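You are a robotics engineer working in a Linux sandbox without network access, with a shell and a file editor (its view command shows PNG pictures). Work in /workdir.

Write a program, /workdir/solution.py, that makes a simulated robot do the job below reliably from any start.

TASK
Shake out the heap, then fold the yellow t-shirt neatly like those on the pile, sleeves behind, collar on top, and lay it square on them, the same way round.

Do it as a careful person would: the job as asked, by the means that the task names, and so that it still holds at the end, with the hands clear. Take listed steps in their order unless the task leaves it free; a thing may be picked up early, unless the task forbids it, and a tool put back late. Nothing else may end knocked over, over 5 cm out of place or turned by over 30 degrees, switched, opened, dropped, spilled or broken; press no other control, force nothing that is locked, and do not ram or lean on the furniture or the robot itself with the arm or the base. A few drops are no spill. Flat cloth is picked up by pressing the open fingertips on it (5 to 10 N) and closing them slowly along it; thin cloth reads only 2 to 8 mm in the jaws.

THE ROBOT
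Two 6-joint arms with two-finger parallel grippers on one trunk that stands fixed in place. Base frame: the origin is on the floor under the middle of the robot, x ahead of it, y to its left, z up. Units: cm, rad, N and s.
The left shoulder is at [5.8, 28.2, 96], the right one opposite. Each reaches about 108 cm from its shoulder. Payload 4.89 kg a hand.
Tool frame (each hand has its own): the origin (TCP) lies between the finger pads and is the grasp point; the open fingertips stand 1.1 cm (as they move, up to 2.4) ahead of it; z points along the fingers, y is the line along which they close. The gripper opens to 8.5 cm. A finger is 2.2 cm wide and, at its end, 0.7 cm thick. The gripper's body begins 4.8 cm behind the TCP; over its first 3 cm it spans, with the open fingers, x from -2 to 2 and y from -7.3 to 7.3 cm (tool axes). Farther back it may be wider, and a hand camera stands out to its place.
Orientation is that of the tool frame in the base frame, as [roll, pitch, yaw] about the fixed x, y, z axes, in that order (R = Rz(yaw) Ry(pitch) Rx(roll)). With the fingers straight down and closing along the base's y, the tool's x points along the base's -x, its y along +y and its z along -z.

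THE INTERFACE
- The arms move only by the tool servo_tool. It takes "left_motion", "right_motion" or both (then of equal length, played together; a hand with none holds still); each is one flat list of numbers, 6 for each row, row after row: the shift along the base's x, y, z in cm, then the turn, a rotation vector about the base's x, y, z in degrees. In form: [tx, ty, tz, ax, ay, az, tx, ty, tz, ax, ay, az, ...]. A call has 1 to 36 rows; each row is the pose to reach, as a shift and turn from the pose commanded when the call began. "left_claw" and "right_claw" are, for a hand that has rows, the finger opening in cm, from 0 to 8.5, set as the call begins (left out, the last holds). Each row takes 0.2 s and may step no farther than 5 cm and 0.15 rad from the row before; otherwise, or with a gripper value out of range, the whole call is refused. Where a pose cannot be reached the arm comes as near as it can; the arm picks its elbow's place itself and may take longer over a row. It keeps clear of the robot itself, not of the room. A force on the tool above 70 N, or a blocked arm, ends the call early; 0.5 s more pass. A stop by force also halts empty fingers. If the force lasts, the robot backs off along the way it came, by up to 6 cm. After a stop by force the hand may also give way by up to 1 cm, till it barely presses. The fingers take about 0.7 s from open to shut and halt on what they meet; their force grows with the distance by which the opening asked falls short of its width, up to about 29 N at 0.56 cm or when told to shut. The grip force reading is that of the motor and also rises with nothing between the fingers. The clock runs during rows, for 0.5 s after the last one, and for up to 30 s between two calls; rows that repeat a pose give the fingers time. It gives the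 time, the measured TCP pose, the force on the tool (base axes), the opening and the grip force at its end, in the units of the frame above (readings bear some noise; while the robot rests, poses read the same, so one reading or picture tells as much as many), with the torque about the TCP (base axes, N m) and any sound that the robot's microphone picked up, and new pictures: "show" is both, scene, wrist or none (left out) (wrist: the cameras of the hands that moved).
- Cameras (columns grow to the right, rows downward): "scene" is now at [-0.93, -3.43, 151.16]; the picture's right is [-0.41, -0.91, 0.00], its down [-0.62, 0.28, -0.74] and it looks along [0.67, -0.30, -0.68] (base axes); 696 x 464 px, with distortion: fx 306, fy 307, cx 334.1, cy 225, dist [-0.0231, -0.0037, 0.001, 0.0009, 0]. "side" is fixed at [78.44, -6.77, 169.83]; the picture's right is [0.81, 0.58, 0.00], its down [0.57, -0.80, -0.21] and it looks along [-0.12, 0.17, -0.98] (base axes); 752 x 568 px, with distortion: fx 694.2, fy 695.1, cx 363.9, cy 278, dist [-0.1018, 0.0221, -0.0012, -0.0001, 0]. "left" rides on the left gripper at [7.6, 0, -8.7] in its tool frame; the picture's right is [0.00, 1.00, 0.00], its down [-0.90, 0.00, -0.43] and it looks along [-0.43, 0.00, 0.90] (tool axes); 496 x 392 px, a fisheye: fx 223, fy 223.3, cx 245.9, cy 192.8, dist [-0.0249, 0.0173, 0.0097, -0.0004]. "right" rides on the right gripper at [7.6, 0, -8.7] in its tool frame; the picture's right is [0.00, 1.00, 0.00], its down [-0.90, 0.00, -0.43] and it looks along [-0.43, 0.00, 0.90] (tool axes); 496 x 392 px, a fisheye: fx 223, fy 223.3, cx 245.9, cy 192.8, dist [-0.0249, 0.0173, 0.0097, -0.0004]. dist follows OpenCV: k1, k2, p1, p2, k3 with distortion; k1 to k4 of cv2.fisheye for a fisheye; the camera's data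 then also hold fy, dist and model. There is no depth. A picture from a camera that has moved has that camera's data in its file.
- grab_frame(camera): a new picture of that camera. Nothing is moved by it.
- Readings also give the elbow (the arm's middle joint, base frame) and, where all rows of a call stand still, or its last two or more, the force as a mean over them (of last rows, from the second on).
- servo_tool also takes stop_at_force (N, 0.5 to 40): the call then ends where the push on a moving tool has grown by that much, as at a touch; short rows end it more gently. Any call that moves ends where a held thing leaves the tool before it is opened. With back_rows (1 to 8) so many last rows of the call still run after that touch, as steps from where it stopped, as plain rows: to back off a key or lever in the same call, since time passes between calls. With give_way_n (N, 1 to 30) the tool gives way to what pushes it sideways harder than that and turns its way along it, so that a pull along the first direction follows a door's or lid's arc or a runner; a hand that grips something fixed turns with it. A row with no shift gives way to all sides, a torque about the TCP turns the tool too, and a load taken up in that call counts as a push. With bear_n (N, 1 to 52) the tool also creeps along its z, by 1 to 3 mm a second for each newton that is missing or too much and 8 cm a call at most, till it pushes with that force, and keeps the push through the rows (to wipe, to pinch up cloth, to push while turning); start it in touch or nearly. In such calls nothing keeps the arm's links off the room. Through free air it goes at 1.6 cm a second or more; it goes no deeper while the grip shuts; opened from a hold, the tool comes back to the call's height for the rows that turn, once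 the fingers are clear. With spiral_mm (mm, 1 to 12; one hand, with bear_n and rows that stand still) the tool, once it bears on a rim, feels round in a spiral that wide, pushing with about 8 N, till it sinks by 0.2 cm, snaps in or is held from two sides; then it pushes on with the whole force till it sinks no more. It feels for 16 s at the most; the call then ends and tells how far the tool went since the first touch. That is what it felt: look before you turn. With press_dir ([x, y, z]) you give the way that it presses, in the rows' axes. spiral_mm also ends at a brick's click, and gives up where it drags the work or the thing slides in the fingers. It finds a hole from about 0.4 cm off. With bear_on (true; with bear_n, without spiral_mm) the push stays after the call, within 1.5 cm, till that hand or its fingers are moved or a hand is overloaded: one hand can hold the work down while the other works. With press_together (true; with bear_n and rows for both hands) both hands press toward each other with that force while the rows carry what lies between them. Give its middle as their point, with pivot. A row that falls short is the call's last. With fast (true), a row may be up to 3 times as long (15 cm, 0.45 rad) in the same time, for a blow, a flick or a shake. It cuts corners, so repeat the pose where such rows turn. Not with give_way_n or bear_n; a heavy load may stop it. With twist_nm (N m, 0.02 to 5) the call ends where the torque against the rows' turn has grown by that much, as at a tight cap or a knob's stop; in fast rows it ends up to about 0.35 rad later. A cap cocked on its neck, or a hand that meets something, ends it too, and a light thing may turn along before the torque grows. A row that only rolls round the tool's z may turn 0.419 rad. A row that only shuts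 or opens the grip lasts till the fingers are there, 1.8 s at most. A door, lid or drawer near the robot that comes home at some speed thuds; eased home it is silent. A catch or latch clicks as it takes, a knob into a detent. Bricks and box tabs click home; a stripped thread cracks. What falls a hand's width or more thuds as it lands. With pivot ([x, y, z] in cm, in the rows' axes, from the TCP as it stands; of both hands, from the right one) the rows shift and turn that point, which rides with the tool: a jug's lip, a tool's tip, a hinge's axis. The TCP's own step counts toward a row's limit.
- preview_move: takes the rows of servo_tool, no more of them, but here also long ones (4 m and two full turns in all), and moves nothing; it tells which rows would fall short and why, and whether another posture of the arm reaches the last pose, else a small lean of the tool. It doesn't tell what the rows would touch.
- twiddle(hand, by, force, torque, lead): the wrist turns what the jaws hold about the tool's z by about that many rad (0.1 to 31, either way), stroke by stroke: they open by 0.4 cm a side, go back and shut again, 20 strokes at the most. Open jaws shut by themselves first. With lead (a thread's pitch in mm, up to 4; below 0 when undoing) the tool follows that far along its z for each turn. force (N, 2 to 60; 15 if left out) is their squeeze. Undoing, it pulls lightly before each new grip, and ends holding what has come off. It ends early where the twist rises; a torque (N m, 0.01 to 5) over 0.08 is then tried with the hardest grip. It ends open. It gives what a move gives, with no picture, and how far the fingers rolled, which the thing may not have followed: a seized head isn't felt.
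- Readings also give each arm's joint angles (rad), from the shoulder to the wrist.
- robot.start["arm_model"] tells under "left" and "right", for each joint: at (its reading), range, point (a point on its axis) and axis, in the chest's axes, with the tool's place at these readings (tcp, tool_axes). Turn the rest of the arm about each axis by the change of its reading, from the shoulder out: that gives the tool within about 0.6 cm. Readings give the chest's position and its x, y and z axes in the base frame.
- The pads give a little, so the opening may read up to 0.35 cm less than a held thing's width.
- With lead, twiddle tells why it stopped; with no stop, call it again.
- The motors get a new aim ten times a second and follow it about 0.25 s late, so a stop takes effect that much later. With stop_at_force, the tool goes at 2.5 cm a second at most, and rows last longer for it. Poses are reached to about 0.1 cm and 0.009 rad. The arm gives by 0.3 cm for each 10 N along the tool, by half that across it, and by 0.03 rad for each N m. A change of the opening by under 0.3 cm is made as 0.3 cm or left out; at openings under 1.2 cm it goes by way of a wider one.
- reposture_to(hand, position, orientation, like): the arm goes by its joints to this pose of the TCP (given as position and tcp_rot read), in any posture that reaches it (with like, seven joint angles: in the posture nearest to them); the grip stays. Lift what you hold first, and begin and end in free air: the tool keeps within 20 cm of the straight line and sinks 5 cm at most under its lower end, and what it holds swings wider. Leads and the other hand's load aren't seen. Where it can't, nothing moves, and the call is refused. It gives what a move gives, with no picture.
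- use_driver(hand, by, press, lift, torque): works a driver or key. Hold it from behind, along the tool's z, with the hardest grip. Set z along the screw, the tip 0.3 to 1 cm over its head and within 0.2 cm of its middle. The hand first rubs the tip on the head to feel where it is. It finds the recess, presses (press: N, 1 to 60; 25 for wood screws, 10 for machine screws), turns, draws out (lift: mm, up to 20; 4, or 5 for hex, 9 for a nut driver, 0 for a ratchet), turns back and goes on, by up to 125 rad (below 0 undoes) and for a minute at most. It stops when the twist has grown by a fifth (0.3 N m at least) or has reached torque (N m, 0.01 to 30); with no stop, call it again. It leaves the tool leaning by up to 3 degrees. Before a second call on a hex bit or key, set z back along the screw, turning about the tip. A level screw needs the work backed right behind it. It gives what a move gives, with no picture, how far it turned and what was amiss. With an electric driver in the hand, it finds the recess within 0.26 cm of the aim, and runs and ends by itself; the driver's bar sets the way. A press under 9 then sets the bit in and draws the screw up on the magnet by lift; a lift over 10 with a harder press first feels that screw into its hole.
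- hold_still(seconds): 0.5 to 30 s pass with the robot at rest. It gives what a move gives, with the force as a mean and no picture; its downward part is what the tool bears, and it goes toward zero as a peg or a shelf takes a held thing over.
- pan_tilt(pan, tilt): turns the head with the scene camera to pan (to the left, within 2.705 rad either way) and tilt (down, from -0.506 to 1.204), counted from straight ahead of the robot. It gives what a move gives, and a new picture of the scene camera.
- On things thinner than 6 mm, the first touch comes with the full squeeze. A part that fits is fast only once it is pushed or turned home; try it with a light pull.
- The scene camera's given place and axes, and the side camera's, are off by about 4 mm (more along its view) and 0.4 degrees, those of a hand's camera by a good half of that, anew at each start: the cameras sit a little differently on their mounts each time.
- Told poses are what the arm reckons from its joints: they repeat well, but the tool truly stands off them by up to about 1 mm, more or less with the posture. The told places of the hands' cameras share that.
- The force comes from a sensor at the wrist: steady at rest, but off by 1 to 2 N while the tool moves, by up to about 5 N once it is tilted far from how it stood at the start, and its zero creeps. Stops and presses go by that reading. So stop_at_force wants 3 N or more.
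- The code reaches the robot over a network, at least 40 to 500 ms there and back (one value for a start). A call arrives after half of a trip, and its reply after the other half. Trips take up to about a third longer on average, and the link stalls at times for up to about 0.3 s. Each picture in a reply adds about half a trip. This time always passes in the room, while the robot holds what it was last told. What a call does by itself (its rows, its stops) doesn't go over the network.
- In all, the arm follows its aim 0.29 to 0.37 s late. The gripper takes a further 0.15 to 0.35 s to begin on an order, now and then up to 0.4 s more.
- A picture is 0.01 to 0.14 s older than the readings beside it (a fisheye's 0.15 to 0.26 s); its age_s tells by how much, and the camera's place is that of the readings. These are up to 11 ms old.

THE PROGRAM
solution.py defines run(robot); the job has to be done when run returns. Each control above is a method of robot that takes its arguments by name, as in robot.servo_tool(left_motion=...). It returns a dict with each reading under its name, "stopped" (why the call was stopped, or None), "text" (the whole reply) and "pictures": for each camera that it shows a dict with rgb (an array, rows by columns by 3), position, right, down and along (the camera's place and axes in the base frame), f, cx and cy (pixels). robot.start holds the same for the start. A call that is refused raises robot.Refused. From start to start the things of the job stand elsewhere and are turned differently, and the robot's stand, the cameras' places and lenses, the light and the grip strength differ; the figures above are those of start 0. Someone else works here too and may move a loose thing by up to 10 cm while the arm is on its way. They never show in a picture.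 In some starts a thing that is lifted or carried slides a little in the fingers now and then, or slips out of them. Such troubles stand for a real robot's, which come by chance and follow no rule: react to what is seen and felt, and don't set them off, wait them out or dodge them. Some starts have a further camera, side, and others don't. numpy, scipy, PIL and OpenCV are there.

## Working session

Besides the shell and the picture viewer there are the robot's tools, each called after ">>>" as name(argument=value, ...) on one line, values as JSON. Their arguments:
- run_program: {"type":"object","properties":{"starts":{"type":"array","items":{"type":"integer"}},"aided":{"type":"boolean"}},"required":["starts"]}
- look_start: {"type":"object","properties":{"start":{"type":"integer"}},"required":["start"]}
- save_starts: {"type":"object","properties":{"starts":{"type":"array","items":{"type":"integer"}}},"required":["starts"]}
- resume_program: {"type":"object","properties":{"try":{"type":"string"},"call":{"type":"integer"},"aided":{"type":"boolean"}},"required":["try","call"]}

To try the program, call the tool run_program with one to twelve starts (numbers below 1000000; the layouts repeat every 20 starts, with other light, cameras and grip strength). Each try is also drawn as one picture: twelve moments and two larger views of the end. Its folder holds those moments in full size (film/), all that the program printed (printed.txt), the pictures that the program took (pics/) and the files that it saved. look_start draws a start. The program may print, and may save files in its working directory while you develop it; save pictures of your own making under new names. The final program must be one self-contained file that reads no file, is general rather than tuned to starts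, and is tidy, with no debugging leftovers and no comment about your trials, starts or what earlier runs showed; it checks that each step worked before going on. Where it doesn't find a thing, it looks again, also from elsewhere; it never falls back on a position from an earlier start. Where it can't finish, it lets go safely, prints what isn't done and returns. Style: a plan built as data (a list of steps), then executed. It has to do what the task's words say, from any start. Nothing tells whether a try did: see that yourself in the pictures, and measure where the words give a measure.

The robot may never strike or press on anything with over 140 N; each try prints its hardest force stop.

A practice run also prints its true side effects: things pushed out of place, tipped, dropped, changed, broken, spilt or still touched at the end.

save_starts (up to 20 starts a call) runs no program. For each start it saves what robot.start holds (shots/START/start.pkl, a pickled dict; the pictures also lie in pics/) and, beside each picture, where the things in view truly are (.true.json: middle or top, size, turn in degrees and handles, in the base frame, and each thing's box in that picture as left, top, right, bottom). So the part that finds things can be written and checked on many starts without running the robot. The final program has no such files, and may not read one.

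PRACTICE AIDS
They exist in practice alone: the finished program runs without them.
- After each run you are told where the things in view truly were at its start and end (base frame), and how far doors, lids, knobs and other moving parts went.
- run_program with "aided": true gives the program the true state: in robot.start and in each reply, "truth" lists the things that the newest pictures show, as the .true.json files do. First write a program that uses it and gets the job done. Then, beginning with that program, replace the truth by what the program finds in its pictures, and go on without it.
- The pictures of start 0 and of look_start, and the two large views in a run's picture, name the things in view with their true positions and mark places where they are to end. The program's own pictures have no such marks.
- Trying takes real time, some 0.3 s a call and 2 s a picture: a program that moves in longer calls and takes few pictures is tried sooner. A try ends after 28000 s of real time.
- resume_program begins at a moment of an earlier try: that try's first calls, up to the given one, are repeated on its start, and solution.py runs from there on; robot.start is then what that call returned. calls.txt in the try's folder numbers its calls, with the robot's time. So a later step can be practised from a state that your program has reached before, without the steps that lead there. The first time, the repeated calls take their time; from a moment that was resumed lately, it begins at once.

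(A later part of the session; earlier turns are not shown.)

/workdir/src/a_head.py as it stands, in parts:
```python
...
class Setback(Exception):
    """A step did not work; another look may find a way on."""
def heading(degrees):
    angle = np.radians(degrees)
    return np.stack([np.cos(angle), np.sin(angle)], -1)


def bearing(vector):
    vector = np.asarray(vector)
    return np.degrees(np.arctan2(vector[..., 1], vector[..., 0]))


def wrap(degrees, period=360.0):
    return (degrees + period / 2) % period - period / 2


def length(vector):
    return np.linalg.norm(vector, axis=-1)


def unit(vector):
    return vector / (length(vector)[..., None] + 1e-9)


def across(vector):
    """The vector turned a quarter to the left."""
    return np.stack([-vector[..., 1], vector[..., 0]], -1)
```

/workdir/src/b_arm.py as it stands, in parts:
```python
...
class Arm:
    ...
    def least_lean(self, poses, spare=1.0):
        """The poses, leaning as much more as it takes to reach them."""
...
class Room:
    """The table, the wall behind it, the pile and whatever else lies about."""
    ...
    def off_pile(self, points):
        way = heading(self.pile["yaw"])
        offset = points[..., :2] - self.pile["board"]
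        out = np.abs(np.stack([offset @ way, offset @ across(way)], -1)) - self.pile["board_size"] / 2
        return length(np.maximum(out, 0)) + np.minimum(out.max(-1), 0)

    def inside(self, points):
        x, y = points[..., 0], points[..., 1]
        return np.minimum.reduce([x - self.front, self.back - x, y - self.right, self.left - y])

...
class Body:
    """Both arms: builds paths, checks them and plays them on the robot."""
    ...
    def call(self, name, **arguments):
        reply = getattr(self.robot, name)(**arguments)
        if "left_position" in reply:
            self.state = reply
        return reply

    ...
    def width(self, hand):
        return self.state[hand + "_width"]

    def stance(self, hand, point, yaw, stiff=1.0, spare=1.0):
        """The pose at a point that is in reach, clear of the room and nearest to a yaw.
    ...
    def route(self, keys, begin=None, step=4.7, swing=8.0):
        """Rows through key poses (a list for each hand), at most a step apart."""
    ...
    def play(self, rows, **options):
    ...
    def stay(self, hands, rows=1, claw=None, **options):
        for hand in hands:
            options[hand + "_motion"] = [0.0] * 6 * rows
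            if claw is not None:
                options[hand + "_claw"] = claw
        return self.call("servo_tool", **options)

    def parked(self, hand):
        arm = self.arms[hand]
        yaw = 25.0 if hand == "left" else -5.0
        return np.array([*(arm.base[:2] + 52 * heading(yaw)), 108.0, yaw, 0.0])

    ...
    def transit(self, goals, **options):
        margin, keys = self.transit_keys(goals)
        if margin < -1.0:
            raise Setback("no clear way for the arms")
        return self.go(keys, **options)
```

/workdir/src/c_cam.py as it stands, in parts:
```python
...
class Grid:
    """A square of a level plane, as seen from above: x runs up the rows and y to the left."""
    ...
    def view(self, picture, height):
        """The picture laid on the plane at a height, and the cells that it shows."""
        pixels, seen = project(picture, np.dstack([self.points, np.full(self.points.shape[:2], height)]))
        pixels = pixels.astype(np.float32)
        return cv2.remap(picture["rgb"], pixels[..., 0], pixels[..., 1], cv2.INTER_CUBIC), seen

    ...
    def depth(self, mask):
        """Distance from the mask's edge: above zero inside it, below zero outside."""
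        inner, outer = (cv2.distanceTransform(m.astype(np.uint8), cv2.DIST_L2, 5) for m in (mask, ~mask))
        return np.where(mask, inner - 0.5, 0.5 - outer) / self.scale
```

View /workdir/tmp/a.png

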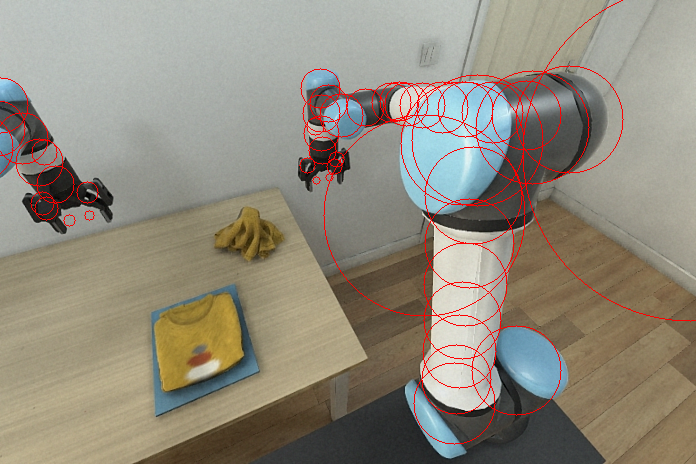

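```bash
cd /workdir/src; cat > f_act.py <<'E'

# ---------------------------------------------------------------- handling cloth

PRESS = 7.0
HOLDING = 0.12


def reach_radius(height, most_lean):
    """How far from its base an arm gets at a height above its shoulder."""
    lean = np.radians(LEANS[LEANS <= most_lean])
    rise = height + HAND_LENGTH * np.cos(lean) - WRIST_LINK * np.sin(lean)
    wrist = np.sqrt(np.maximum((UPPER_ARM + FOREARM - 1) ** 2 - rise ** 2, 0)) + WRIST_LINK * np.cos(lean)
    return (np.hypot(wrist, WRIST_OFFSET) + HAND_LENGTH * np.sin(lean)).max()


def spaced(polygon, gap, closed=True):
    """Points evenly along a polygon's edges."""
    corners = np.vstack([polygon, polygon[:1]]) if closed else np.asarray(polygon)
    run = np.concatenate([[0], np.cumsum(length(np.diff(corners, axis=0)))])
    marks = np.linspace(0, run[-1], max(int(run[-1] / gap), 3), endpoint=not closed)
    return np.stack([np.interp(marks, run, corners[:, k]) for k in range(2)], 1)


class Hands:
    """Pinching, lifting, shaking and laying down cloth."""

    def __init__(self, body):
        self.body = body

    @property
    def room(self):
        return self.body.room

    def spare(self, hand, points, height=2.5, most_lean=32.0):
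        """How well a hand reaches points at a height above the table."""
        base = self.body.arms[hand].base
        radius = length(points - base[:2])
        farthest = reach_radius(self.room.height + height - base[2], most_lean)
        return np.minimum(farthest - radius, radius - 33)

    def pinch_pose(self, hand, point, closing, stiff=1.0, floor=None):
        """The pose whose fingertips touch a point and close along a heading, or nearly so."""
        arm = self.body.arms[hand]
        floor = self.room.height if floor is None else floor
        azimuth = arm.azimuth(point)
        yaw = azimuth + wrap(closing + 90 - azimuth, 180)
        pose = self.body.stance(hand, [*point, floor + 2.9], yaw, stiff)
        pose[:2] -= 1.6 * np.sin(np.radians(pose[4])) * heading(pose[3])
        return pose

    def above(self, poses, rise):
        return {hand: self.body.arms[hand].least_lean(pose + [0, 0, rise, 0, 0]) for hand, pose in poses.items()}

    def pinch(self, poses, opening=4.0):
        """From just above, presses the open fingertips on the cloth and closes them along it."""
        body = self.body
        bias = np.mean([body.state[hand + "_ft_force"][2] for hand in poses])
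        press = dict(bear_n=float(np.clip(PRESS + bias, 3, 12)), press_dir=[0, 0, -1])
        body.go({hand: [pose] for hand, pose in poses.items()}, step=3.5, claw=opening)
        body.stay(poses, rows=2, **press)
        body.stay(poses, claw=0.0, **press)

    def check_grip(self, hands):
        if any(self.body.width(hand) < HOLDING for hand in hands):
            raise Setback("the cloth is not in the fingers")

    def let_go(self, hands, opening=4.5, rise=9.0):
        self.body.stay(hands, claw=opening)
        self.body.go({hand: [pose] for hand, pose in self.above(self.body.poses(hands), rise).items()})

    def hold_poses(self, grip, centre, angle, span, height, stiff=0.3):
        """Poses of the hands that hold cloth: `angle` is the heading from the right one to the left."""
        poses = {}
        for hand, twist in grip.items():
            point = centre + self.body.arms[hand].side * span / 2 * heading(angle)
            poses[hand] = self.body.stance(hand, [*point, self.room.height + height], angle + twist, stiff)
        return poses

    def places(self, hands, span, drop, shape, sides=(1, -1)):
        """Where hanging cloth can be laid out, the roomiest first.

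        `shape` is its outline, along the line of the hands and down from it. Each place
        is (room, centre of the hands at the end, their angle, side to which the cloth trails)."""
        room = self.room
        xs, ys = np.arange(room.front + 4, room.back - 6, 2.0), np.arange(room.right + 4, room.left, 2.0)
        centres = np.stack(np.meshgrid(xs, ys), -1).reshape(-1, 2)
        grid = Grid([(room.front + room.back) / 2, (room.right + room.left) / 2], 110, 1)
        free = room.free(grid.points)
        outline = spaced(shape, 3.5)
        found = []
        for angle in (np.arange(30, 121, 7.5) if len(hands) == 2 else np.arange(-180, 180, 10.0)):
            for side in sides:
                line, trail = heading(angle), side * across(heading(angle))
                reach = []
                for hand in hands:
                    ends = centres + self.body.arms[hand].side * span / 2 * line
                    reach += [self.spare(hand, ends, 4.0, 40.0), self.spare(hand, ends + trail * drop, drop + 3, 85.0),
                              room.back - 7 - np.maximum(ends, ends + trail * drop)[:, 0]]
                if len(hands) == 1:
                    tips = [centres, centres + trail * drop]
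                    near, far = tips if trail @ heading(75.0) > 0 else tips[::-1]
                    reach += [self.spare("right", near) - 5, self.spare("left", far) - 3,
                              np.full(len(centres), 25 * (abs(trail @ heading(70.0)) - 0.6))]
                reach = np.min(reach, 0) + 1.5
                good = reach > 0
                if good.any():
                    points = centres[good, None] + outline[:, :1] * line + outline[:, 1:] * trail
                    score = np.minimum(grid.at(free, points).min(1), reach[good])
                    found += [(score[i], centres[good][i], angle, side) for i in np.argsort(-score)[:4]]
        return sorted(found, key=lambda place: -place[0])

    def laying_keys(self, grip, span, drop, place):
        """Key poses that trail hanging cloth onto the table, from over its middle on."""
        _, centre, angle, side = place
        trail = side * across(heading(angle))
        course = [(drop / 2, drop + 9, 0.3), (drop + 2, drop + 5, 0.3), (drop * 0.55, drop * 0.62 + 3, 0.3),
                  (5.0, 8.0, 0.8), (0.0, 4.0, 0.8)]
        return [self.hold_poses(grip, centre + back * trail, angle, span, height, stiff)
                for back, height, stiff in course]

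    def choose_place(self, grip, span, drop, shape, sides=(1, -1)):
        best = None
        for place in self.places(list(grip), span, drop, shape, sides)[:24]:
            if best is not None and place[0] < best[0]:
                break
            keys = self.laying_keys(grip, span, drop, place)
            begin = {**{hand: self.body.parked(hand) for hand in HANDS}, **keys[0]}
            margin = self.body.margin(self.body.route(by_hand(keys[1:]), begin), begin)
            worth = place[0] + 10 * min(margin, 0)
            if best is None or worth > best[0]:
                best = worth, place, keys
        if best is None:
            raise Setback("there is no room to lay the shirt out")
        return best

    def shake(self, hands, way):
        poses = self.body.poses(hands)
        swing = np.array([*(way * 7), -9, 0, 0])
        beats = [1, 2, 1, 0, 1, 2, 1, 0, 1, 0, 0]
        self.body.play({hand: np.array([pose + k * swing * [1, 1, 0.6, 0, 0] for k in beats])
                        for hand, pose in poses.items()}, fast=True)

    def pull_taut(self, most):
        """Moves the hands apart till the cloth between them is taut; gives their distance."""
        body = self.body
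        poses = body.poses()
        line = poses["left"][:2] - poses["right"][:2]
        shift = np.array([*unit(line), 0, 0, 0])
        slack = max(most - length(line), 1.0)
        keys = {hand: [body.arms[hand].least_lean(pose + body.arms[hand].side * shift * slack / 2)]
                for hand, pose in poses.items()}
        body.play(body.route(keys, step=max(slack / 2 / 35, 0.45)), stop_at_force=3.5)
        return length(body.pose("left")[:2] - body.pose("right")[:2])


def by_hand(keys):
    return {hand: [key[hand] for key in keys] for hand in keys[0]}

E
cd /workdir; cat > devx.py <<'E'
import time,os,json,pickle,sys,traceback
src=''.join(open('/workdir/src/'+f).read() for f in sorted(os.listdir('/workdir/src')) if f.endswith('.py'))
if os.path.basename(os.getcwd())[:1].isdigit(): open('core.py','w').write(src)
exec(compile(src,'core.py','exec'))
LAY=json.load(open('/workdir/layouts.json'))
def log(*a):
    with open('log.txt','a') as f: print(*a,file=f)
def start_no(): return int(''.join(c for c in os.getcwd().split('start')[-1].split('_')[0] if c.isdigit()))
class Spy:
    def __init__(s,robot):
        s._r=robot; s.start=robot.start; s.Refused=robot.Refused; s.n=0; s.t0=time.time(); s.truth=robot.start.get('truth'); s.q=robot.start
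    def shirt(s):
        x=[t for t in s.truth or [] if t['name']=='yellow t-shirt']; return x[0] if x else None
    def __getattr__(s,name):
        def f(**kw):
            t=time.time(); r=getattr(s._r,name)(**kw); s.n+=1
            if 'left_position' in r: s.q=r
            if r.get('truth'): s.truth=r['truth']
            q=s.q; T=s.shirt()
            o={k:v for k,v in kw.items() if 'motion' not in k and k!='press_dir'}
            log(f"#{s.n} {name[:5]} {max([len(v)//6 for k,v in kw.items() if 'motion' in k]+[0])} {o} w{time.time()-s.t0:.0f} t{q['t']} {r['stopped'] or ''}",*[f"|{h[0]} {np.round(q[h+'_position'],1).tolist()} F{q[h+'_ft_force']} w{q[h+'_width']}" for h in HANDS if h+'_motion' in kw],
                *[l for l in r['text'].split('\n') if ':' not in l[:22] and not l.startswith(('left joints','right joints')) or 'short' in l][:2])
            if T and r.get('truth'): log('      own',T['own_corners'],'neck',T['neck'],'open',T['lies_open'],'top',T['top_z'])
            return r
        return f
def true_room(k):
    l=LAY[str(k%20)]; r=Room(74.0,l['xb']-81,l['xb']-1,l['ye'],l['ye']+110)
    r.pile=dict(board=np.array([l['px'],l['py']]),yaw=l['yaw'],board_size=np.array([29.,24]),top=79.0); return r
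def dev_look(b,spy,c,tag,z=121):
    p=b.stance('left',[c[0]+1,c[1],z],0,stiff=5)
    r=b.transit({'left':p,'right':b.parked('right')},claw=8.5,rest=1,show='wrist')
    g=Grid(c,45,4); im,seen=g.view(r['pictures']['left'],74.5)
    cv2.imwrite(f'top_{tag}.png',im[:,:,::-1]); pickle.dump((r['pictures']['left'],spy.truth,c),open(f'top_{tag}.pkl','wb'))
    f=cv2.GaussianBlur(im.astype(np.float32),(0,0),0.7)+4
    m=(f[...,2]/f[...,1]<0.58)&(f[...,1]>0.65*f[...,0])&(f[...,0]>35)&seen&(b.room.off_pile(g.points)>0.5)&(b.room.inside(g.points)>-1)
    m=ndimage.binary_fill_holes(ndimage.binary_closing(m,iterations=2)); lab,n=ndimage.label(m)
    m=lab==1+np.argmax(ndimage.sum(m,lab,range(1,n+1)))
    return g,m
def inset(g,m,p,d=2.2):
    P=g.points[m]; q=P[length(P-p)<5].mean(0); u=unit(q-p); return p+u*d,bearing(u)
def box(span,drop,over=2): return np.array([(-span/2-over,-2),(span/2+over,-2),(span/2+over,drop),(-span/2-over,drop)])
def drape(H,hand,p,closing):
    b=H.body; pose=H.pinch_pose(hand,p,closing,0.5); other=[h for h in HANDS if h!=hand][0]
    shape=np.array([(-3,-2),(3,-2),(11,35),(6,52),(-6,52),(-11,35)])
    pl=H.places([hand],0,50,shape,(1,))[0]
    grip={hand:b.arms[hand].azimuth(pl[1])-pl[2]}
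    keys=H.laying_keys(grip,0,50,pl); log('drape',pl)
    b.transit({**H.above({hand:pose},12),other:b.parked(other)},claw=4.0)
    H.pinch({hand:pose})
    b.go({hand:[H.above({hand:pose},15)[hand],b.stance(hand,[*(0.7*pose[:2]+0.3*keys[0][hand][:2]),74+50],pose[3],0.3),keys[0][hand]]})
    H.check_grip([hand]); H.shake([hand],unit(b.arms[hand].base[:2]-keys[0][hand][:2]))
    b.go(by_hand(keys[1:2]),step=3.5,rest=2); b.go(by_hand(keys[2:]),step=3.5); H.let_go([hand])
    return pl[1]+across(heading(pl[2]))*25
def pick_pair(H,P,C):
    best=None
    for o in ((0,1),(1,0)):
        poses={h:H.pinch_pose(h,P[i],C[i],0.5) for h,i in zip(HANDS,o)}
        a=bearing(P[o[0]]-P[o[1]])
        m=min(H.body.margin({h:np.array([p,H.above({h:p},15)[h]]) for h,p in poses.items()}),0.2)-abs(wrap(a-70))/100*(abs(wrap(a-70))>80)-abs(wrap(a-70))/1000
        if best is None or m>best[0]: best=m,poses,a
    return best
def spread(H,poses,angle,span,drop,shape=None,sides=(1,-1),opening=4.0):
    b=H.body; grip={h:p[3]-angle for h,p in poses.items()}
    d0=length(poses['left'][:2]-poses['right'][:2]); span=max(span,d0)
    sh=lambda s: box(s,drop,0) if shape is None else shape
    w,pl,keys=H.choose_place(grip,span,drop,sh(span),sides); log('spread',d0,w,pl)
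    b.transit(H.above(poses,10),claw=opening); H.pinch(poses,opening)
    c0=(poses['left'][:2]+poses['right'][:2])/2; c1=(keys[0]['left'][:2]+keys[0]['right'][:2])/2
    way=[H.above(poses,12),H.hold_poses(grip,0.7*c0+0.3*c1,angle+0.3*(pl[2]-angle),d0-2,drop+5),H.hold_poses(grip,c1,pl[2],d0-2,drop+9)]
    log('margin',b.margin(b.route(by_hand(way))))
    b.go(by_hand(way)); H.check_grip(HANDS)
    span=H.pull_taut(60)-1.5; log('span',span)
    w,pl,keys=H.choose_place(grip,span,drop,sh(span),sides); log('spread2',w,pl)
    b.go(by_hand(keys[:1]))
    H.shake(HANDS,-pl[3]*across(heading(pl[2])))
    b.go(by_hand(keys[1:2]),step=3.5,rest=2,show='scene'); b.go(by_hand(keys[2:]),step=3.5); H.let_go(HANDS)
    return pl[1]+pl[3]*across(heading(pl[2]))*drop*0.45
E
cat > solution.py <<'E'
exec(open('/workdir/devx.py').read())
def run(robot):
    spy=Spy(robot); k=start_no(); b=Body(spy); b.room=true_room(k); H=Hands(b); T=spy.shirt(); c=np.array(T['centre'][:2])
    try:
        b.call('pan_tilt',pan=0.45,tilt=0.55)
        g,m=dev_look(b,spy,c,0,110)
        p=np.array(T['own_corners'][2] if k<120 else T['neck'])[:2]; u=unit(c-p)
        c=drape(H,'left',p+u*1.2,bearing(u)+90)
        for it in range(1,5):
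            g,m=dev_look(b,spy,c,it); T=spy.shirt(); own=np.array(T['own_corners'])[:,:2]; O=g.outline(m); dep=g.depth(m)
            log('== it',it,'area',m.sum()/16,'open',T['lies_open'])
            if T['lies_open']>0.93: break
            ch=None
            if it>1:
                ok=[g.at(dep,own[i][None])[0]<1.5 and min(length(own[i]-own[j]) for j in range(4) if j!=i)>6 for i in range(4)]
                for (i,j),sp,dr in (((0,1),31,44),((0,3),30,41),((1,2),30,41),((2,3),46,32)):
                    if ok[i] and ok[j] and length(own[i]-own[j])>17:
                        Q=[inset(g,m,own[q],2.6) for q in (i,j)]; ln=bearing(own[i]-own[j])
                        cl={0:[ln,ln],1:[ln+90,ln+90],2:[Q[0][1],Q[1][1]]}[k%3]
                        r=pick_pair(H,[q[0] for q in Q],cl); log('pair',i,j,r[0],cl,r[1])
                        if r[0]>-0.3: ch=r,sp,dr; break
            if ch is None:
                D=length(O[::3,None]-O[None,::3]); i,j=np.unravel_index(D.argmax(),D.shape)
                if it>1:
                    n=across(unit(O[3*i]-O[3*j])); far=np.argmax(abs((O[::3]-(O[3*i]+O[3*j])/2)@n)); prs=[(i,far),(j,far)]
                else: prs=[(i,j)]
                rs=[]
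                for pr in prs:
                    Q=[inset(g,m,O[3*q],1.8) for q in pr]; rs.append(pick_pair(H,[q[0] for q in Q],[q[1]+90 for q in Q]))
                r=max(rs,key=lambda r:r[0]); log('ends',r[0],r[1]); ch=r,(48 if it==1 else 35),(33 if it==1 else 42)
            c=spread(H,ch[0][1],ch[0][2],ch[1],ch[2])
        else: dev_look(b,spy,c,5)
    except Exception as e:
        log(traceback.format_exc()); print('ERR',e); b.call('grab_frame',camera='scene')
E
cat > fake.py <<'E'
# kinematic stand-in for the robot, to check that the code runs
import pickle,json,numpy as np,sys,os
from scipy.spatial.transform import Rotation as Rot
class Fake:
    class Refused(Exception): pass
    def __init__(s,k):
        s.start=pickle.load(open(f'/workdir/shots/{k%20}/start.pkl','rb')); s.start['truth']=json.load(open(f'/workdir/shots/{k%20}/pics/000_side.true.json'))['things']; s.s=dict(s.start)
    def servo_tool(s,**kw):
        d=dict(s.s); n=0
        for h in ('left','right'):
            if h+'_motion' in kw:
                m=np.array(kw[h+'_motion']).reshape(-1,6); n=len(m); f=3 if kw.get('fast') else 1
                mm=np.vstack([np.zeros(6),m]); R=Rot.from_rotvec(mm[:,3:],degrees=True)
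                assert n<=36 and np.linalg.norm(np.diff(mm[:,:3],axis=0),axis=1).max()<=5*f and (R[1:]*R[:-1].inv()).magnitude().max()<=0.15*f,(h,m.round(1))
                if 'stop_at_force' in kw: m=m[:max(1,n//3)]
                d[h+'_position']=list(np.array(d[h+'_position'])+m[-1,:3]); d[h+'_tcp_rot']=list((Rot.from_rotvec(m[-1,3:],degrees=True)*Rot.from_euler('xyz',d[h+'_tcp_rot'])).as_euler('xyz'))
            if h+'_claw' in kw: d[h+'_width']=max(kw[h+'_claw'],0.4)
        d['t']=round(d['t']+n*.2+.8,1); d['text']='t: 0'; s.s=d; return d
    def __getattr__(s,n): return lambda **kw: s.s
E
mkdir -p tmp/f_start0; cd tmp/f_start0; rm -f log.txt; cat > ../t1.py <<'E'
import sys; sys.path.insert(0,'/workdir')
from fake import Fake
exec(open('/workdir/devx.py').read())
for k in range(20):
    spy=Spy(Fake(k)); b=Body(spy); b.room=true_room(k); H=Hands(b); T=spy.shirt(); c=np.array(T['centre'][:2]); t=time.time()
    log=lambda *a: print('   ',*[np.round(x,1) if isinstance(x,float) else x for x in a]) if a[0] in('drape','spread','spread2','margin') and k in (0,13,16,18) else None
    try:
        b.transit({'left':b.stance('left',[c[0]+1,c[1],110],0,stiff=5),'right':b.parked('right')})
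        p=np.array(T['own_corners'][2][:2]); c=drape(H,'left',p,0)
        pl=H.places(['left'],0,50,np.array([(-3,-2),(3,-2),(11,35),(6,52),(-6,52),(-11,35)]),(1,))[0]
        b.transit({'left':b.stance('left',[c[0]+1,c[1],121],0,stiff=5),'right':b.parked('right')})
        r=pick_pair(H,[pl[1],pl[1]+48*across(heading(pl[2]))],[pl[2]]*2)
        c=spread(H,r[1],r[2],48,33)
        print(k,'ok',round(r[0],2),spy.q['t'],round(time.time()-t,1),[round(H.choose_place({'left':-60,'right':0},31,44,box(31,44,0),(s,))[0],1) for s in (1,-1)])
    except Exception as e: print(k,'ERR',traceback.format_exc()[-400:])
E
python3 ../t1.py 2>&1 | sed 's/np.float64//g'
```

```text
    drape ((11.1201938253052), array([79.,  1.]), (-10.0), 1)
    spread 48.0 5.3 ((5.293995520347566), array([69., 55.]), (90.0), 1)
    margin 1.3
    spread2 4.9 ((4.860683935811283), array([41., 55.]), (90.0), -1)
0 ok 0.19 58.2 0.3 [(5.3), (7.0)]
1 ok 0.19 58.4 0.3 [(6.8), (8.5)]
2 ok 0.19 58.6 0.3 [(6.5), (8.2)]
3 ok 0.19 58.2 0.3 [(5.9), (7.5)]
4 ok 0.19 58.4 0.3 [(10.6), (10.1)]
5 ok 0.19 59.0 0.3 [(-21.3), (5.7)]
6 ok 0.19 58.6 0.3 [(9.6), (9.0)]
7 ok 0.19 57.6 0.3 [(10.6), (9.9)]
8 ok 0.19 58.4 0.3 [(2.9), (5.9)]
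9 ok 0.18 59.8 0.3 [(-26.3), (2.3)]
10 ok 0.19 59.6 0.3 [(-11.1), (2.4)]
11 ok 0.19 58.2 0.3 [(10.6), (9.9)]
12 ok 0.19 58.4 0.5 [(9.9), (9.9)]
    drape ((7.638390737836588), array([61.6, 29.7]), (-30.0), 1)
    spread 48.0 1.3 ((1.294569408571752), array([91.6, 45.7]), (82.5), 1)
    margin 1.0
    spread2 1.3 ((1.3102661776286908), array([91.6, 45.7]), (82.5), 1)
13 ok 0.19 61.2 0.4 [(-75.5), (-64.5)]
14 ok 0.18 58.8 0.3 [(-7.8), (-11.1)]
15 ok 0.19 60.0 0.3 [(-32.9), (2.4)]
    drape ((11.1201938253052), array([79.2,  4. ]), (-10.0), 1)
    spread 48.0 4.0 ((3.999999999999986), array([35.2, 66. ]), (90.0), -1)
    margin 1.0
    spread2 4.0 ((3.999999999999986), array([35.2, 66. ]), (90.0), -1)
16 ok 0.19 59.6 0.3 [(-11.7), (2.6)]
17 ok 0.19 58.2 0.3 [(6.1), (8.0)]
    drape ((10.624629382047715), array([78.4,  8.4]), (-10.0), 1)
    spread 48.0 2.5 ((2.5), array([98.4, 24.4]), (90.0), 1)
    margin 1.0
    spread2 2.5 ((2.5), array([98.4, 26.4]), (90.0), 1)
18 ok 0.19 57.8 0.3 [(-0.2), (-1.1)]
19 ok 0.19 57.8 0.3 [(9.9), (10.1)]
```

```bash
cd /workdir; ls -la . src runs tmp; wc -l src/*.py devx.py solution.py
```

```text
.:
total 80
drwxr-xr-x  9 agent agent 4096 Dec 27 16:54 .
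drwxr-xr-x 22 root  root  4096 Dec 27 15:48 ..
drwxr-xr-x  2 agent agent 4096 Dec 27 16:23 __pycache__
-rw-r--r--  1 agent agent 1029 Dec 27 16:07 cam.py
-rw-r--r--  1 agent agent 5275 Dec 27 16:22 dev.py
-rw-r--r--  1 agent agent 5154 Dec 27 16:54 devx.py
-rw-r--r--  1 agent agent 1324 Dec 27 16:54 fake.py
-rw-r--r--  1 agent agent 1455 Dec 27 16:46 layouts.json
-rw-r--r--  1 agent agent  641 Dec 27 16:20 mont.py
drwxr-xr-x  2 agent agent 4096 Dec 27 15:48 pics
-rw-r--r--  1 agent agent 1930 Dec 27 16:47 plc.py
drwxr-xr-x 18 agent agent 4096 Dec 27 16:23 runs
drwxr-xr-x 22 agent agent 4096 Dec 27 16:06 shots
-rw-r--r--  1 agent agent 2106 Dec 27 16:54 solution.py
drwxr-xr-x  2 agent agent 4096 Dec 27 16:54 src
drwxr-xr-x  3 agent agent 4096 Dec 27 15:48 start0
-rw-r--r--  1 agent agent  943 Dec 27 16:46 tab.py
drwxr-xr-x  3 agent agent 4096 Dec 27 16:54 tmp

runs:
total 72
drwxr-xr-x 18 agent agent 4096 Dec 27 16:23 .
drwxr-xr-x  9 agent agent 4096 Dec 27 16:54 ..
drwxr-xr-x  4 agent agent 4096 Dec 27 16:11 002_start0
drwxr-xr-x  4 agent agent 4096 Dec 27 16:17 003_start1
drwxr-xr-x  4 agent agent 4096 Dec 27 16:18 003_start4
drwxr-xr-x  4 agent agent 4096 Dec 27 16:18 003_start7
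drwxr-xr-x  4 agent agent 4096 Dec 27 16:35 004_start24
drwxr-xr-x  4 agent agent 4096 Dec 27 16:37 004_start27
drwxr-xr-x  4 agent agent 4096 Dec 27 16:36 004_start32
drwxr-xr-x  4 agent agent 4096 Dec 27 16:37 004_start47
drwxr-xr-x  4 agent agent 4096 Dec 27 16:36 004_start51
drwxr-xr-x  4 agent agent 4096 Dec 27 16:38 004_start52
drwxr-xr-x  4 agent agent 4096 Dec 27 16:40 004_start60
drwxr-xr-x  4 agent agent 4096 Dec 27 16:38 004_start62
drwxr-xr-x  4 agent agent 4096 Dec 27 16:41 004_start65
drwxr-xr-x  4 agent agent 4096 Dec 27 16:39 004_start81
drwxr-xr-x  4 agent agent 4096 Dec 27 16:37 004_start83
drwxr-xr-x  4 agent agent 4096 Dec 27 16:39 004_start89

src:
total 40
drwxr-xr-x 2 agent agent  4096 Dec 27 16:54 .
drwxr-xr-x 9 agent agent  4096 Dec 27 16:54 ..
-rw-r--r-- 1 agent agent  1122 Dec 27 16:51 a_head.py
-rw-r--r-- 1 agent agent 13134 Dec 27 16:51 b_arm.py
-rw-r--r-- 1 agent agent  3030 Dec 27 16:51 c_cam.py
-rw-r--r-- 1 agent agent  7896 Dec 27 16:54 f_act.py

tmp:
total 10928
drwxr-xr-x 3 agent agent    4096 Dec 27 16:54 .
drwxr-xr-x 9 agent agent    4096 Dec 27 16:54 ..
-rw-r--r-- 1 agent agent  513816 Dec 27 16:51 a.png
-rw-r--r-- 1 agent agent 4499352 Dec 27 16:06 all_scene.png
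-rw-r--r-- 1 agent agent 4775496 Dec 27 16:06 all_side.png
-rw-r--r-- 1 agent agent 1011809 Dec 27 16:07 b.png
-rw-r--r-- 1 agent agent    1245 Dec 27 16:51 col.py
-rw-r--r-- 1 agent agent  357271 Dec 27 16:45 f51.png
drwxr-xr-x 2 agent agent    4096 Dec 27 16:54 f_start0
-rw-r--r-- 1 agent agent    1138 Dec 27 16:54 t1.py
   46 src/a_head.py
  276 src/b_arm.py
   61 src/c_cam.py
  158 src/f_act.py
   77 devx.py
   34 solution.py
  652 total
```

```bash
cd /workdir; cat src/a_head.py src/b_arm.py src/c_cam.py
```

```text
"""Shakes out a t-shirt, folds it and lays it on the pile of folded ones.

Lengths are in cm and angles in degrees, in the base frame. A hand's pose is
[x, y, z, yaw, lean]: the fingers point down and lean by `lean` toward the
heading `yaw`; they close across that heading.
"""
import itertools

import cv2
import numpy as np
from scipy import ndimage, optimize
from scipy.spatial.transform import Rotation

HANDS = ("left", "right")


class Setback(Exception):
    """A step did not work; another look may find a way on."""


def heading(degrees):
    angle = np.radians(degrees)
    return np.stack([np.cos(angle), np.sin(angle)], -1)


def bearing(vector):
    vector = np.asarray(vector)
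    return np.degrees(np.arctan2(vector[..., 1], vector[..., 0]))


def wrap(degrees, period=360.0):
    return (degrees + period / 2) % period - period / 2


def length(vector):
    return np.linalg.norm(vector, axis=-1)


def unit(vector):
    return vector / (length(vector)[..., None] + 1e-9)


def across(vector):
    """The vector turned a quarter to the left."""
    return np.stack([-vector[..., 1], vector[..., 0]], -1)


# ---------------------------------------------------------------- the arms

UPPER_ARM, FOREARM, WRIST_LINK, HAND_LENGTH = 42.5, 39.2, 10.0, 24.2
SHOULDER_OFFSET, WRIST_OFFSET = 13.8, 13.3
LEANS = np.arange(0.0, 86.0, 2.5)


def tool_axes(poses):
    yaw, lean = np.radians(poses[..., 3]), np.radians(poses[..., 4])
    cy, sy, cl, sl = np.cos(yaw), np.sin(yaw), np.cos(lean), np.sin(lean)
    return (np.stack([-cy * cl, -sy * cl, -sl], -1), np.stack([-sy, cy, 0 * cy], -1),
            np.stack([cy * sl, sy * sl, -cl], -1))


def tip_depth(lean, opening=0.0):
    """How far the fingertips stand below the tool's origin."""
    ahead = 2.4 - 1.3 * (opening / 8.5) ** 2
    return ahead * np.cos(np.radians(lean)) + 1.1 * np.sin(np.radians(lean))


class Arm:
    """Where an arm's links are for a pose of its hand, with the elbow up."""

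    def __init__(self, start, hand):
        self.side = 1.0 if hand == "left" else -1.0
        self.base = np.add(start["arm_model"][hand]["point"][0], start["chest position"])

    def azimuth(self, point):
        return bearing(np.asarray(point)[..., :2] - self.base[:2])

    def wrist(self, poses):
        """The wrist's two joints, the arm's plane, and the reach that is left."""
        x, _, z = tool_axes(poses)
        outer = poses[..., :3] - HAND_LENGTH * z
        radius = np.maximum(length((outer - self.base)[..., :2]), WRIST_OFFSET + 1)
        turn = self.azimuth(outer) + self.side * np.degrees(np.arcsin(WRIST_OFFSET / radius))
        normal = np.concatenate([across(heading(turn)), 0 * turn[..., None]], -1)
        link = np.cross(z, normal)
        bend = length(link)
        link = unit(link)
        inner = outer - WRIST_LINK * link
        span = length(inner + self.side * WRIST_OFFSET * normal - self.base)
        spare = np.minimum.reduce([
            UPPER_ARM + FOREARM - 0.8 - span, span - 24, radius - 31, 40 * (bend - 0.5),
            150 * ((x * -link).sum(-1) + 0.96)])
        return outer, inner, normal, spare

    def least_lean(self, poses, spare=1.0):
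        """The poses, leaning as much more as it takes to reach them."""
        poses = np.array(poses, float)
        trials = np.repeat(poses[..., None, :], len(LEANS), -2)
        trials[..., 4] = np.maximum(LEANS, poses[..., 4:5])
        best = np.argmax(np.minimum(self.wrist(trials)[3], spare), -1)
        poses[..., 4] = np.maximum(LEANS[best], poses[..., 4])
        return poses

    def balls(self, poses):
        """Spheres that cover the arm: their centres and radii. The hand's come last."""
        x, y, z = tool_axes(poses)
        outer, inner, normal, _ = self.wrist(poses)
        inward = -self.side * normal
        hinge = inner - WRIST_OFFSET * inward
        span = np.minimum(length(hinge - self.base), UPPER_ARM + FOREARM)[..., None]
        way = unit(hinge - self.base)
        along = (span ** 2 + UPPER_ARM ** 2 - FOREARM ** 2) / (2 * span)
        rise = np.sqrt(np.maximum(UPPER_ARM ** 2 - along ** 2, 0))
        elbow = self.base + along * way + rise * np.cross(way, normal)
        shoulder, knee = self.base + SHOULDER_OFFSET * inward, elbow + SHOULDER_OFFSET * inward
        tcp = poses[..., :3]
        parts = [(shoulder + (knee - shoulder) * k / 7, 6.8 if k in (0, 7) else 5.4) for k in range(8)]
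        parts += [(self.base + 0 * tcp, 8.0), (knee + 2 * inward, 6.2), (elbow + 6 * inward, 6.2)]
        parts += [(elbow + (hinge - elbow) * k / 7, 6.2 if k == 0 else 4.6) for k in range(8)]
        parts += [(hinge - 2 * inward, 4.5), ((hinge + inner) / 2, 4.3),
                  (inner + 0.2 * (inner - outer), 4.6), ((inner + outer) / 2, 4.3)]
        parts += [(tcp - back * z, 4.6) for back in (26, 20, 15)] + [(tcp - 10 * z, 3.9)]
        parts += [(tcp - 15 * z - 4 * x, 2.6), (tcp - 9.8 * z + 8.1 * x, 2.2)]
        parts += [(tcp - 6.5 * z + side * 4.2 * y, 2.4) for side in (1, -1)]
        parts += [(tcp - 1.0 * z + side * 2.0 * y, 1.3) for side in (1, -1)]
        return np.stack([p for p, _ in parts], -2), np.array([r for _, r in parts])


class Room:
    """The table, the wall behind it, the pile and whatever else lies about."""

    def __init__(self, height, front, back, right, left):
        self.height, self.front, self.back, self.right, self.left = height, front, back, right, left
        self.pile = None
        self.clutter = np.zeros((0, 2))

    def off_pile(self, points):
        way = heading(self.pile["yaw"])
        offset = points[..., :2] - self.pile["board"]
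        out = np.abs(np.stack([offset @ way, offset @ across(way)], -1)) - self.pile["board_size"] / 2
        return length(np.maximum(out, 0)) + np.minimum(out.max(-1), 0)

    def inside(self, points):
        x, y = points[..., 0], points[..., 1]
        return np.minimum.reduce([x - self.front, self.back - x, y - self.right, self.left - y])

    def free(self, points):
        """How far points on the table are from its edges and from the things on it."""
        room = np.minimum(self.inside(points), self.off_pile(points))
        for thing in self.clutter:
            room = np.minimum(room, length(points - thing) - 3.0)
        return room

    def clearance(self, centres, radii):
        above = centres[..., 2] - self.pile["top"]
        beside = self.off_pile(centres)
        pile = np.where(beside > 0, np.hypot(beside, np.maximum(above, 0)), above)
        gaps = np.minimum.reduce([centres[..., 2] - self.height, self.back - 1 - centres[..., 0], pile])
        return (gaps - radii).min(-1)


class Body:
    """Both arms: builds paths, checks them and plays them on the robot."""

    def __init__(self, robot):
        self.robot, self.state = robot, robot.start
        self.arms = {hand: Arm(robot.start, hand) for hand in HANDS}
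        self.room = None

    def call(self, name, **arguments):
        reply = getattr(self.robot, name)(**arguments)
        if "left_position" in reply:
            self.state = reply
        return reply

    def turn(self, hand):
        return Rotation.from_euler("xyz", self.state[hand + "_tcp_rot"])

    def pose(self, hand):
        _, y, z = self.turn(hand).as_matrix().T
        place = self.state[hand + "_position"]
        yaw = bearing([y[1], -y[0]])
        lean = np.degrees(np.arctan2(z[:2] @ heading(yaw), -z[2]))
        azimuth = self.arms[hand].azimuth(place)
        return np.array([*place, azimuth + wrap(yaw - azimuth), lean])

    def poses(self, hands=HANDS):
        return {hand: self.pose(hand) for hand in hands}

    def width(self, hand):
        return self.state[hand + "_width"]

    def stance(self, hand, point, yaw, stiff=1.0, spare=1.0):
        """The pose at a point that is in reach, clear of the room and nearest to a yaw.

        `stiff` is how many degrees of lean one degree of yaw is worth."""
        arm = self.arms[hand]
        yaws = yaw + np.arange(-120.0, 121.0, 7.5)
        trials = np.zeros((len(yaws), len(LEANS), 5))
        trials[..., :3], trials[..., 3], trials[..., 4] = point, yaws[:, None], LEANS
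        trials = trials.reshape(-1, 5)
        reach = arm.wrist(trials)[3] - 1e3 * (abs(trials[:, 3] - arm.azimuth(point)) > 165)
        cost = stiff * abs(trials[:, 3] - yaw) + trials[:, 4]
        cost += 25 * np.maximum(spare - reach, 0) + 1e3 * (reach < 0)
        order = np.argsort(cost)[:40]
        if self.room is not None:
            gaps = self.room.clearance(*arm.balls(trials[order]))
            order = order[np.argsort(cost[order] + 1e3 * (gaps < 0))]
        return trials[order[0]]

    def route(self, keys, begin=None, step=4.7, swing=8.0):
        """Rows through key poses (a list for each hand), at most a step apart."""
        begin = begin or self.poses()
        hands = list(keys)
        knots = np.stack([np.array([begin[hand], *keys[hand]], float) for hand in hands], 1)
        shares = np.linspace(0, 1, 9)[1:, None, None]
        fine = np.concatenate([knots[:1]] + [a + (b - a) * shares for a, b in zip(knots, knots[1:])])
        for i, hand in enumerate(hands):
            fine[1:-1, i] = self.arms[hand].least_lean(fine[1:-1, i], 0.5)
        change = np.diff(fine, axis=0)
        need = np.maximum(length(change[..., :3]) / step, length(change[..., 3:]) / swing).max(1)
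        need = need.reshape(-1, 8) + 1e-6
        need *= (np.ceil(need.sum(1) - 0.02).clip(1) / need.sum(1))[:, None]
        clock = np.concatenate([[0], np.cumsum(need)])
        ticks = np.arange(1, round(clock[-1]) + 1)
        return {hand: np.stack([np.interp(ticks, clock, fine[:, i, k]) for k in range(5)], 1)
                for i, hand in enumerate(hands)}

    def margin(self, rows, begin=None):
        """The least room that is left along the rows: below zero they cannot be played."""
        begin = begin or self.poses()
        gaps, balls = [], []
        for hand, arm in self.arms.items():
            poses = rows[hand] if hand in rows else begin[hand][None]
            balls.append(arm.balls(poses))
            if hand in rows:
                gaps.append(arm.wrist(poses)[3].min())
                if self.room is not None:
                    gaps.append(self.room.clearance(*balls[-1]).min())
        (a, a_radii), (b, b_radii) = balls
        apart = length(a[:, :, None] - b[:, None]) - a_radii[:, None] - b_radii
        return min(*gaps, apart.min() - 1.5)

    def play(self, rows, **options):
        count = len(next(iter(rows.values())))
        show = options.pop("show", None)
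        for first in range(0, count, 36):
            motions = {}
            for hand, poses in rows.items():
                poses = poses[first:first + 36]
                turns = Rotation.from_matrix(np.stack(tool_axes(poses), -1)) * self.turn(hand).inv()
                shifts = poses[:, :3] - self.state[hand + "_position"]
                motions[hand + "_motion"] = np.hstack([shifts, turns.as_rotvec(degrees=True)]).ravel().tolist()
            if show and first + 36 >= count:
                options["show"] = show
            reply = self.call("servo_tool", **motions, **options)
            if reply["stopped"]:
                break
        return reply

    def go(self, keys, step=4.7, claw=None, rest=0, **options):
        """Moves through key poses; raises a setback where the hands don't arrive."""
        rows = self.route(keys, step=step)
        rows = {hand: np.vstack([poses] + [poses[-1]] * rest) for hand, poses in rows.items()}
        if claw is not None:
            options.update({hand + "_claw": claw for hand in keys})
        reply = self.play(rows, **options)
        if reply["stopped"]:
            raise Setback("a move was stopped: " + reply["stopped"])
        if any(length(self.pose(hand)[:3] - rows[hand][-1, :3]) > 2.0 for hand in rows):
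            raise Setback("a move fell short")
        return reply

    def stay(self, hands, rows=1, claw=None, **options):
        for hand in hands:
            options[hand + "_motion"] = [0.0] * 6 * rows
            if claw is not None:
                options[hand + "_claw"] = claw
        return self.call("servo_tool", **options)

    def parked(self, hand):
        arm = self.arms[hand]
        yaw = 25.0 if hand == "left" else -5.0
        return np.array([*(arm.base[:2] + 52 * heading(yaw)), 108.0, yaw, 0.0])

    def transit_keys(self, goals, begin=None):
        """Ways for empty hands to their goals, clear of the room and of each other."""
        begin = begin or self.poses()
        ceiling = self.room.height + 19 if self.room is not None else 0.0

        def raised(hand, pose):
            return self.arms[hand].least_lean([*pose[:2], max(pose[2], ceiling), *pose[3:]])

        def ways(hand):
            goal = goals.get(hand, begin[hand])
            here, there, aside = raised(hand, begin[hand]), raised(hand, goal), self.parked(hand)
            middles = [[(here + there) / 2] * 2, [here, here], [there, there], [aside, aside], [aside, there]]
            return [[here, *middle, there, goal] for middle in middles]

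        best = None
        choices = sorted(itertools.product(enumerate(ways("left")), enumerate(ways("right"))),
                         key=lambda pair: pair[0][0] + pair[1][0])
        for (i, left), (j, right) in choices:
            keys = {hand: way for hand, way, detour in (("left", left, i), ("right", right, j))
                    if hand in goals or detour > 2}
            moves = [k for k in range(5) if k == 4 or any(
                abs(way[k] - (way[k - 1] if k else begin[hand])).max() > 0.3 for hand, way in keys.items())]
            keys = {hand: [way[k] for k in moves] for hand, way in keys.items()}
            rows = self.route(keys, begin)
            margin = self.margin({hand: poses[min(2, len(poses) - 1):] for hand, poses in rows.items()}, begin)
            if best is None or margin > best[0]:
                best = margin, keys
            if margin >= 0:
                break
        return best

    def transit(self, goals, **options):
        margin, keys = self.transit_keys(goals)
        if margin < -1.0:
            raise Setback("no clear way for the arms")
        return self.go(keys, **options)


# ---------------------------------------------------------------- the cameras

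def project(picture, points):
    """Pixel places of points, and whether the camera sees that way."""
    offset = np.asarray(points, float) - picture["position"]
    x, y, z = (offset @ np.asarray(picture[axis]) for axis in ("right", "down", "along"))
    k = picture.get("dist", np.zeros(5))
    if picture.get("model") == "fisheye":
        radius = np.hypot(x, y) + 1e-9
        angle = np.arctan2(radius, z)
        bent = angle * (1 + sum(k[i] * angle ** (2 * i + 2) for i in range(4)))
        u, v, seen = x / radius * bent, y / radius * bent, angle < 1.1
    else:
        a, b = x / np.maximum(z, 1), y / np.maximum(z, 1)
        r2 = a * a + b * b
        gain = 1 + r2 * (k[0] + r2 * (k[1] + r2 * k[4]))
        u = a * gain + 2 * k[2] * a * b + k[3] * (r2 + 2 * a * a)
        v = b * gain + k[2] * (r2 + 2 * b * b) + 2 * k[3] * a * b
        seen = (z > 1) & (r2 < 2.5)
    pixels = np.stack([u * picture["f"] + picture["cx"], v * picture.get("fy", picture["f"]) + picture["cy"]], -1)
    rows, columns = picture["rgb"].shape[:2]
    return pixels, seen & ((pixels >= 1) & (pixels <= [columns - 2, rows - 2])).all(-1)


class Grid:
    """A square of a level plane, as seen from above: x runs up the rows and y to the left."""

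    def __init__(self, centre, half, scale):
        self.scale, self.size = scale, int(2 * half * scale)
        self.corner = np.asarray(centre[:2], float) + half
        steps = np.arange(self.size) / scale
        self.points = self.corner - np.stack(np.meshgrid(steps, steps, indexing="ij"), -1)

    def cells(self, points):
        return (self.corner - points) * self.scale

    def at(self, image, points, order=1):
        cells = np.moveaxis(self.cells(np.asarray(points, float)), -1, 0)
        return ndimage.map_coordinates(image, cells.reshape(2, -1), order=order, mode="nearest").reshape(cells.shape[1:])

    def view(self, picture, height):
        """The picture laid on the plane at a height, and the cells that it shows."""
        pixels, seen = project(picture, np.dstack([self.points, np.full(self.points.shape[:2], height)]))
        pixels = pixels.astype(np.float32)
        return cv2.remap(picture["rgb"], pixels[..., 0], pixels[..., 1], cv2.INTER_CUBIC), seen

    def fill(self, polygon):
        mask = np.zeros((self.size, self.size), np.uint8)
        cv2.fillPoly(mask, [np.round(self.cells(polygon)[:, ::-1] * 16).astype(np.int32)], 1, shift=4)
        return mask > 0

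    def outline(self, mask):
        contours = cv2.findContours(mask.astype(np.uint8), cv2.RETR_EXTERNAL, cv2.CHAIN_APPROX_NONE)[0]
        return self.corner - max(contours, key=len)[:, 0, ::-1] / self.scale

    def depth(self, mask):
        """Distance from the mask's edge: above zero inside it, below zero outside."""
        inner, outer = (cv2.distanceTransform(m.astype(np.uint8), cv2.DIST_L2, 5) for m in (mask, ~mask))
        return np.where(mask, inner - 0.5, 0.5 - outer) / self.scale
```

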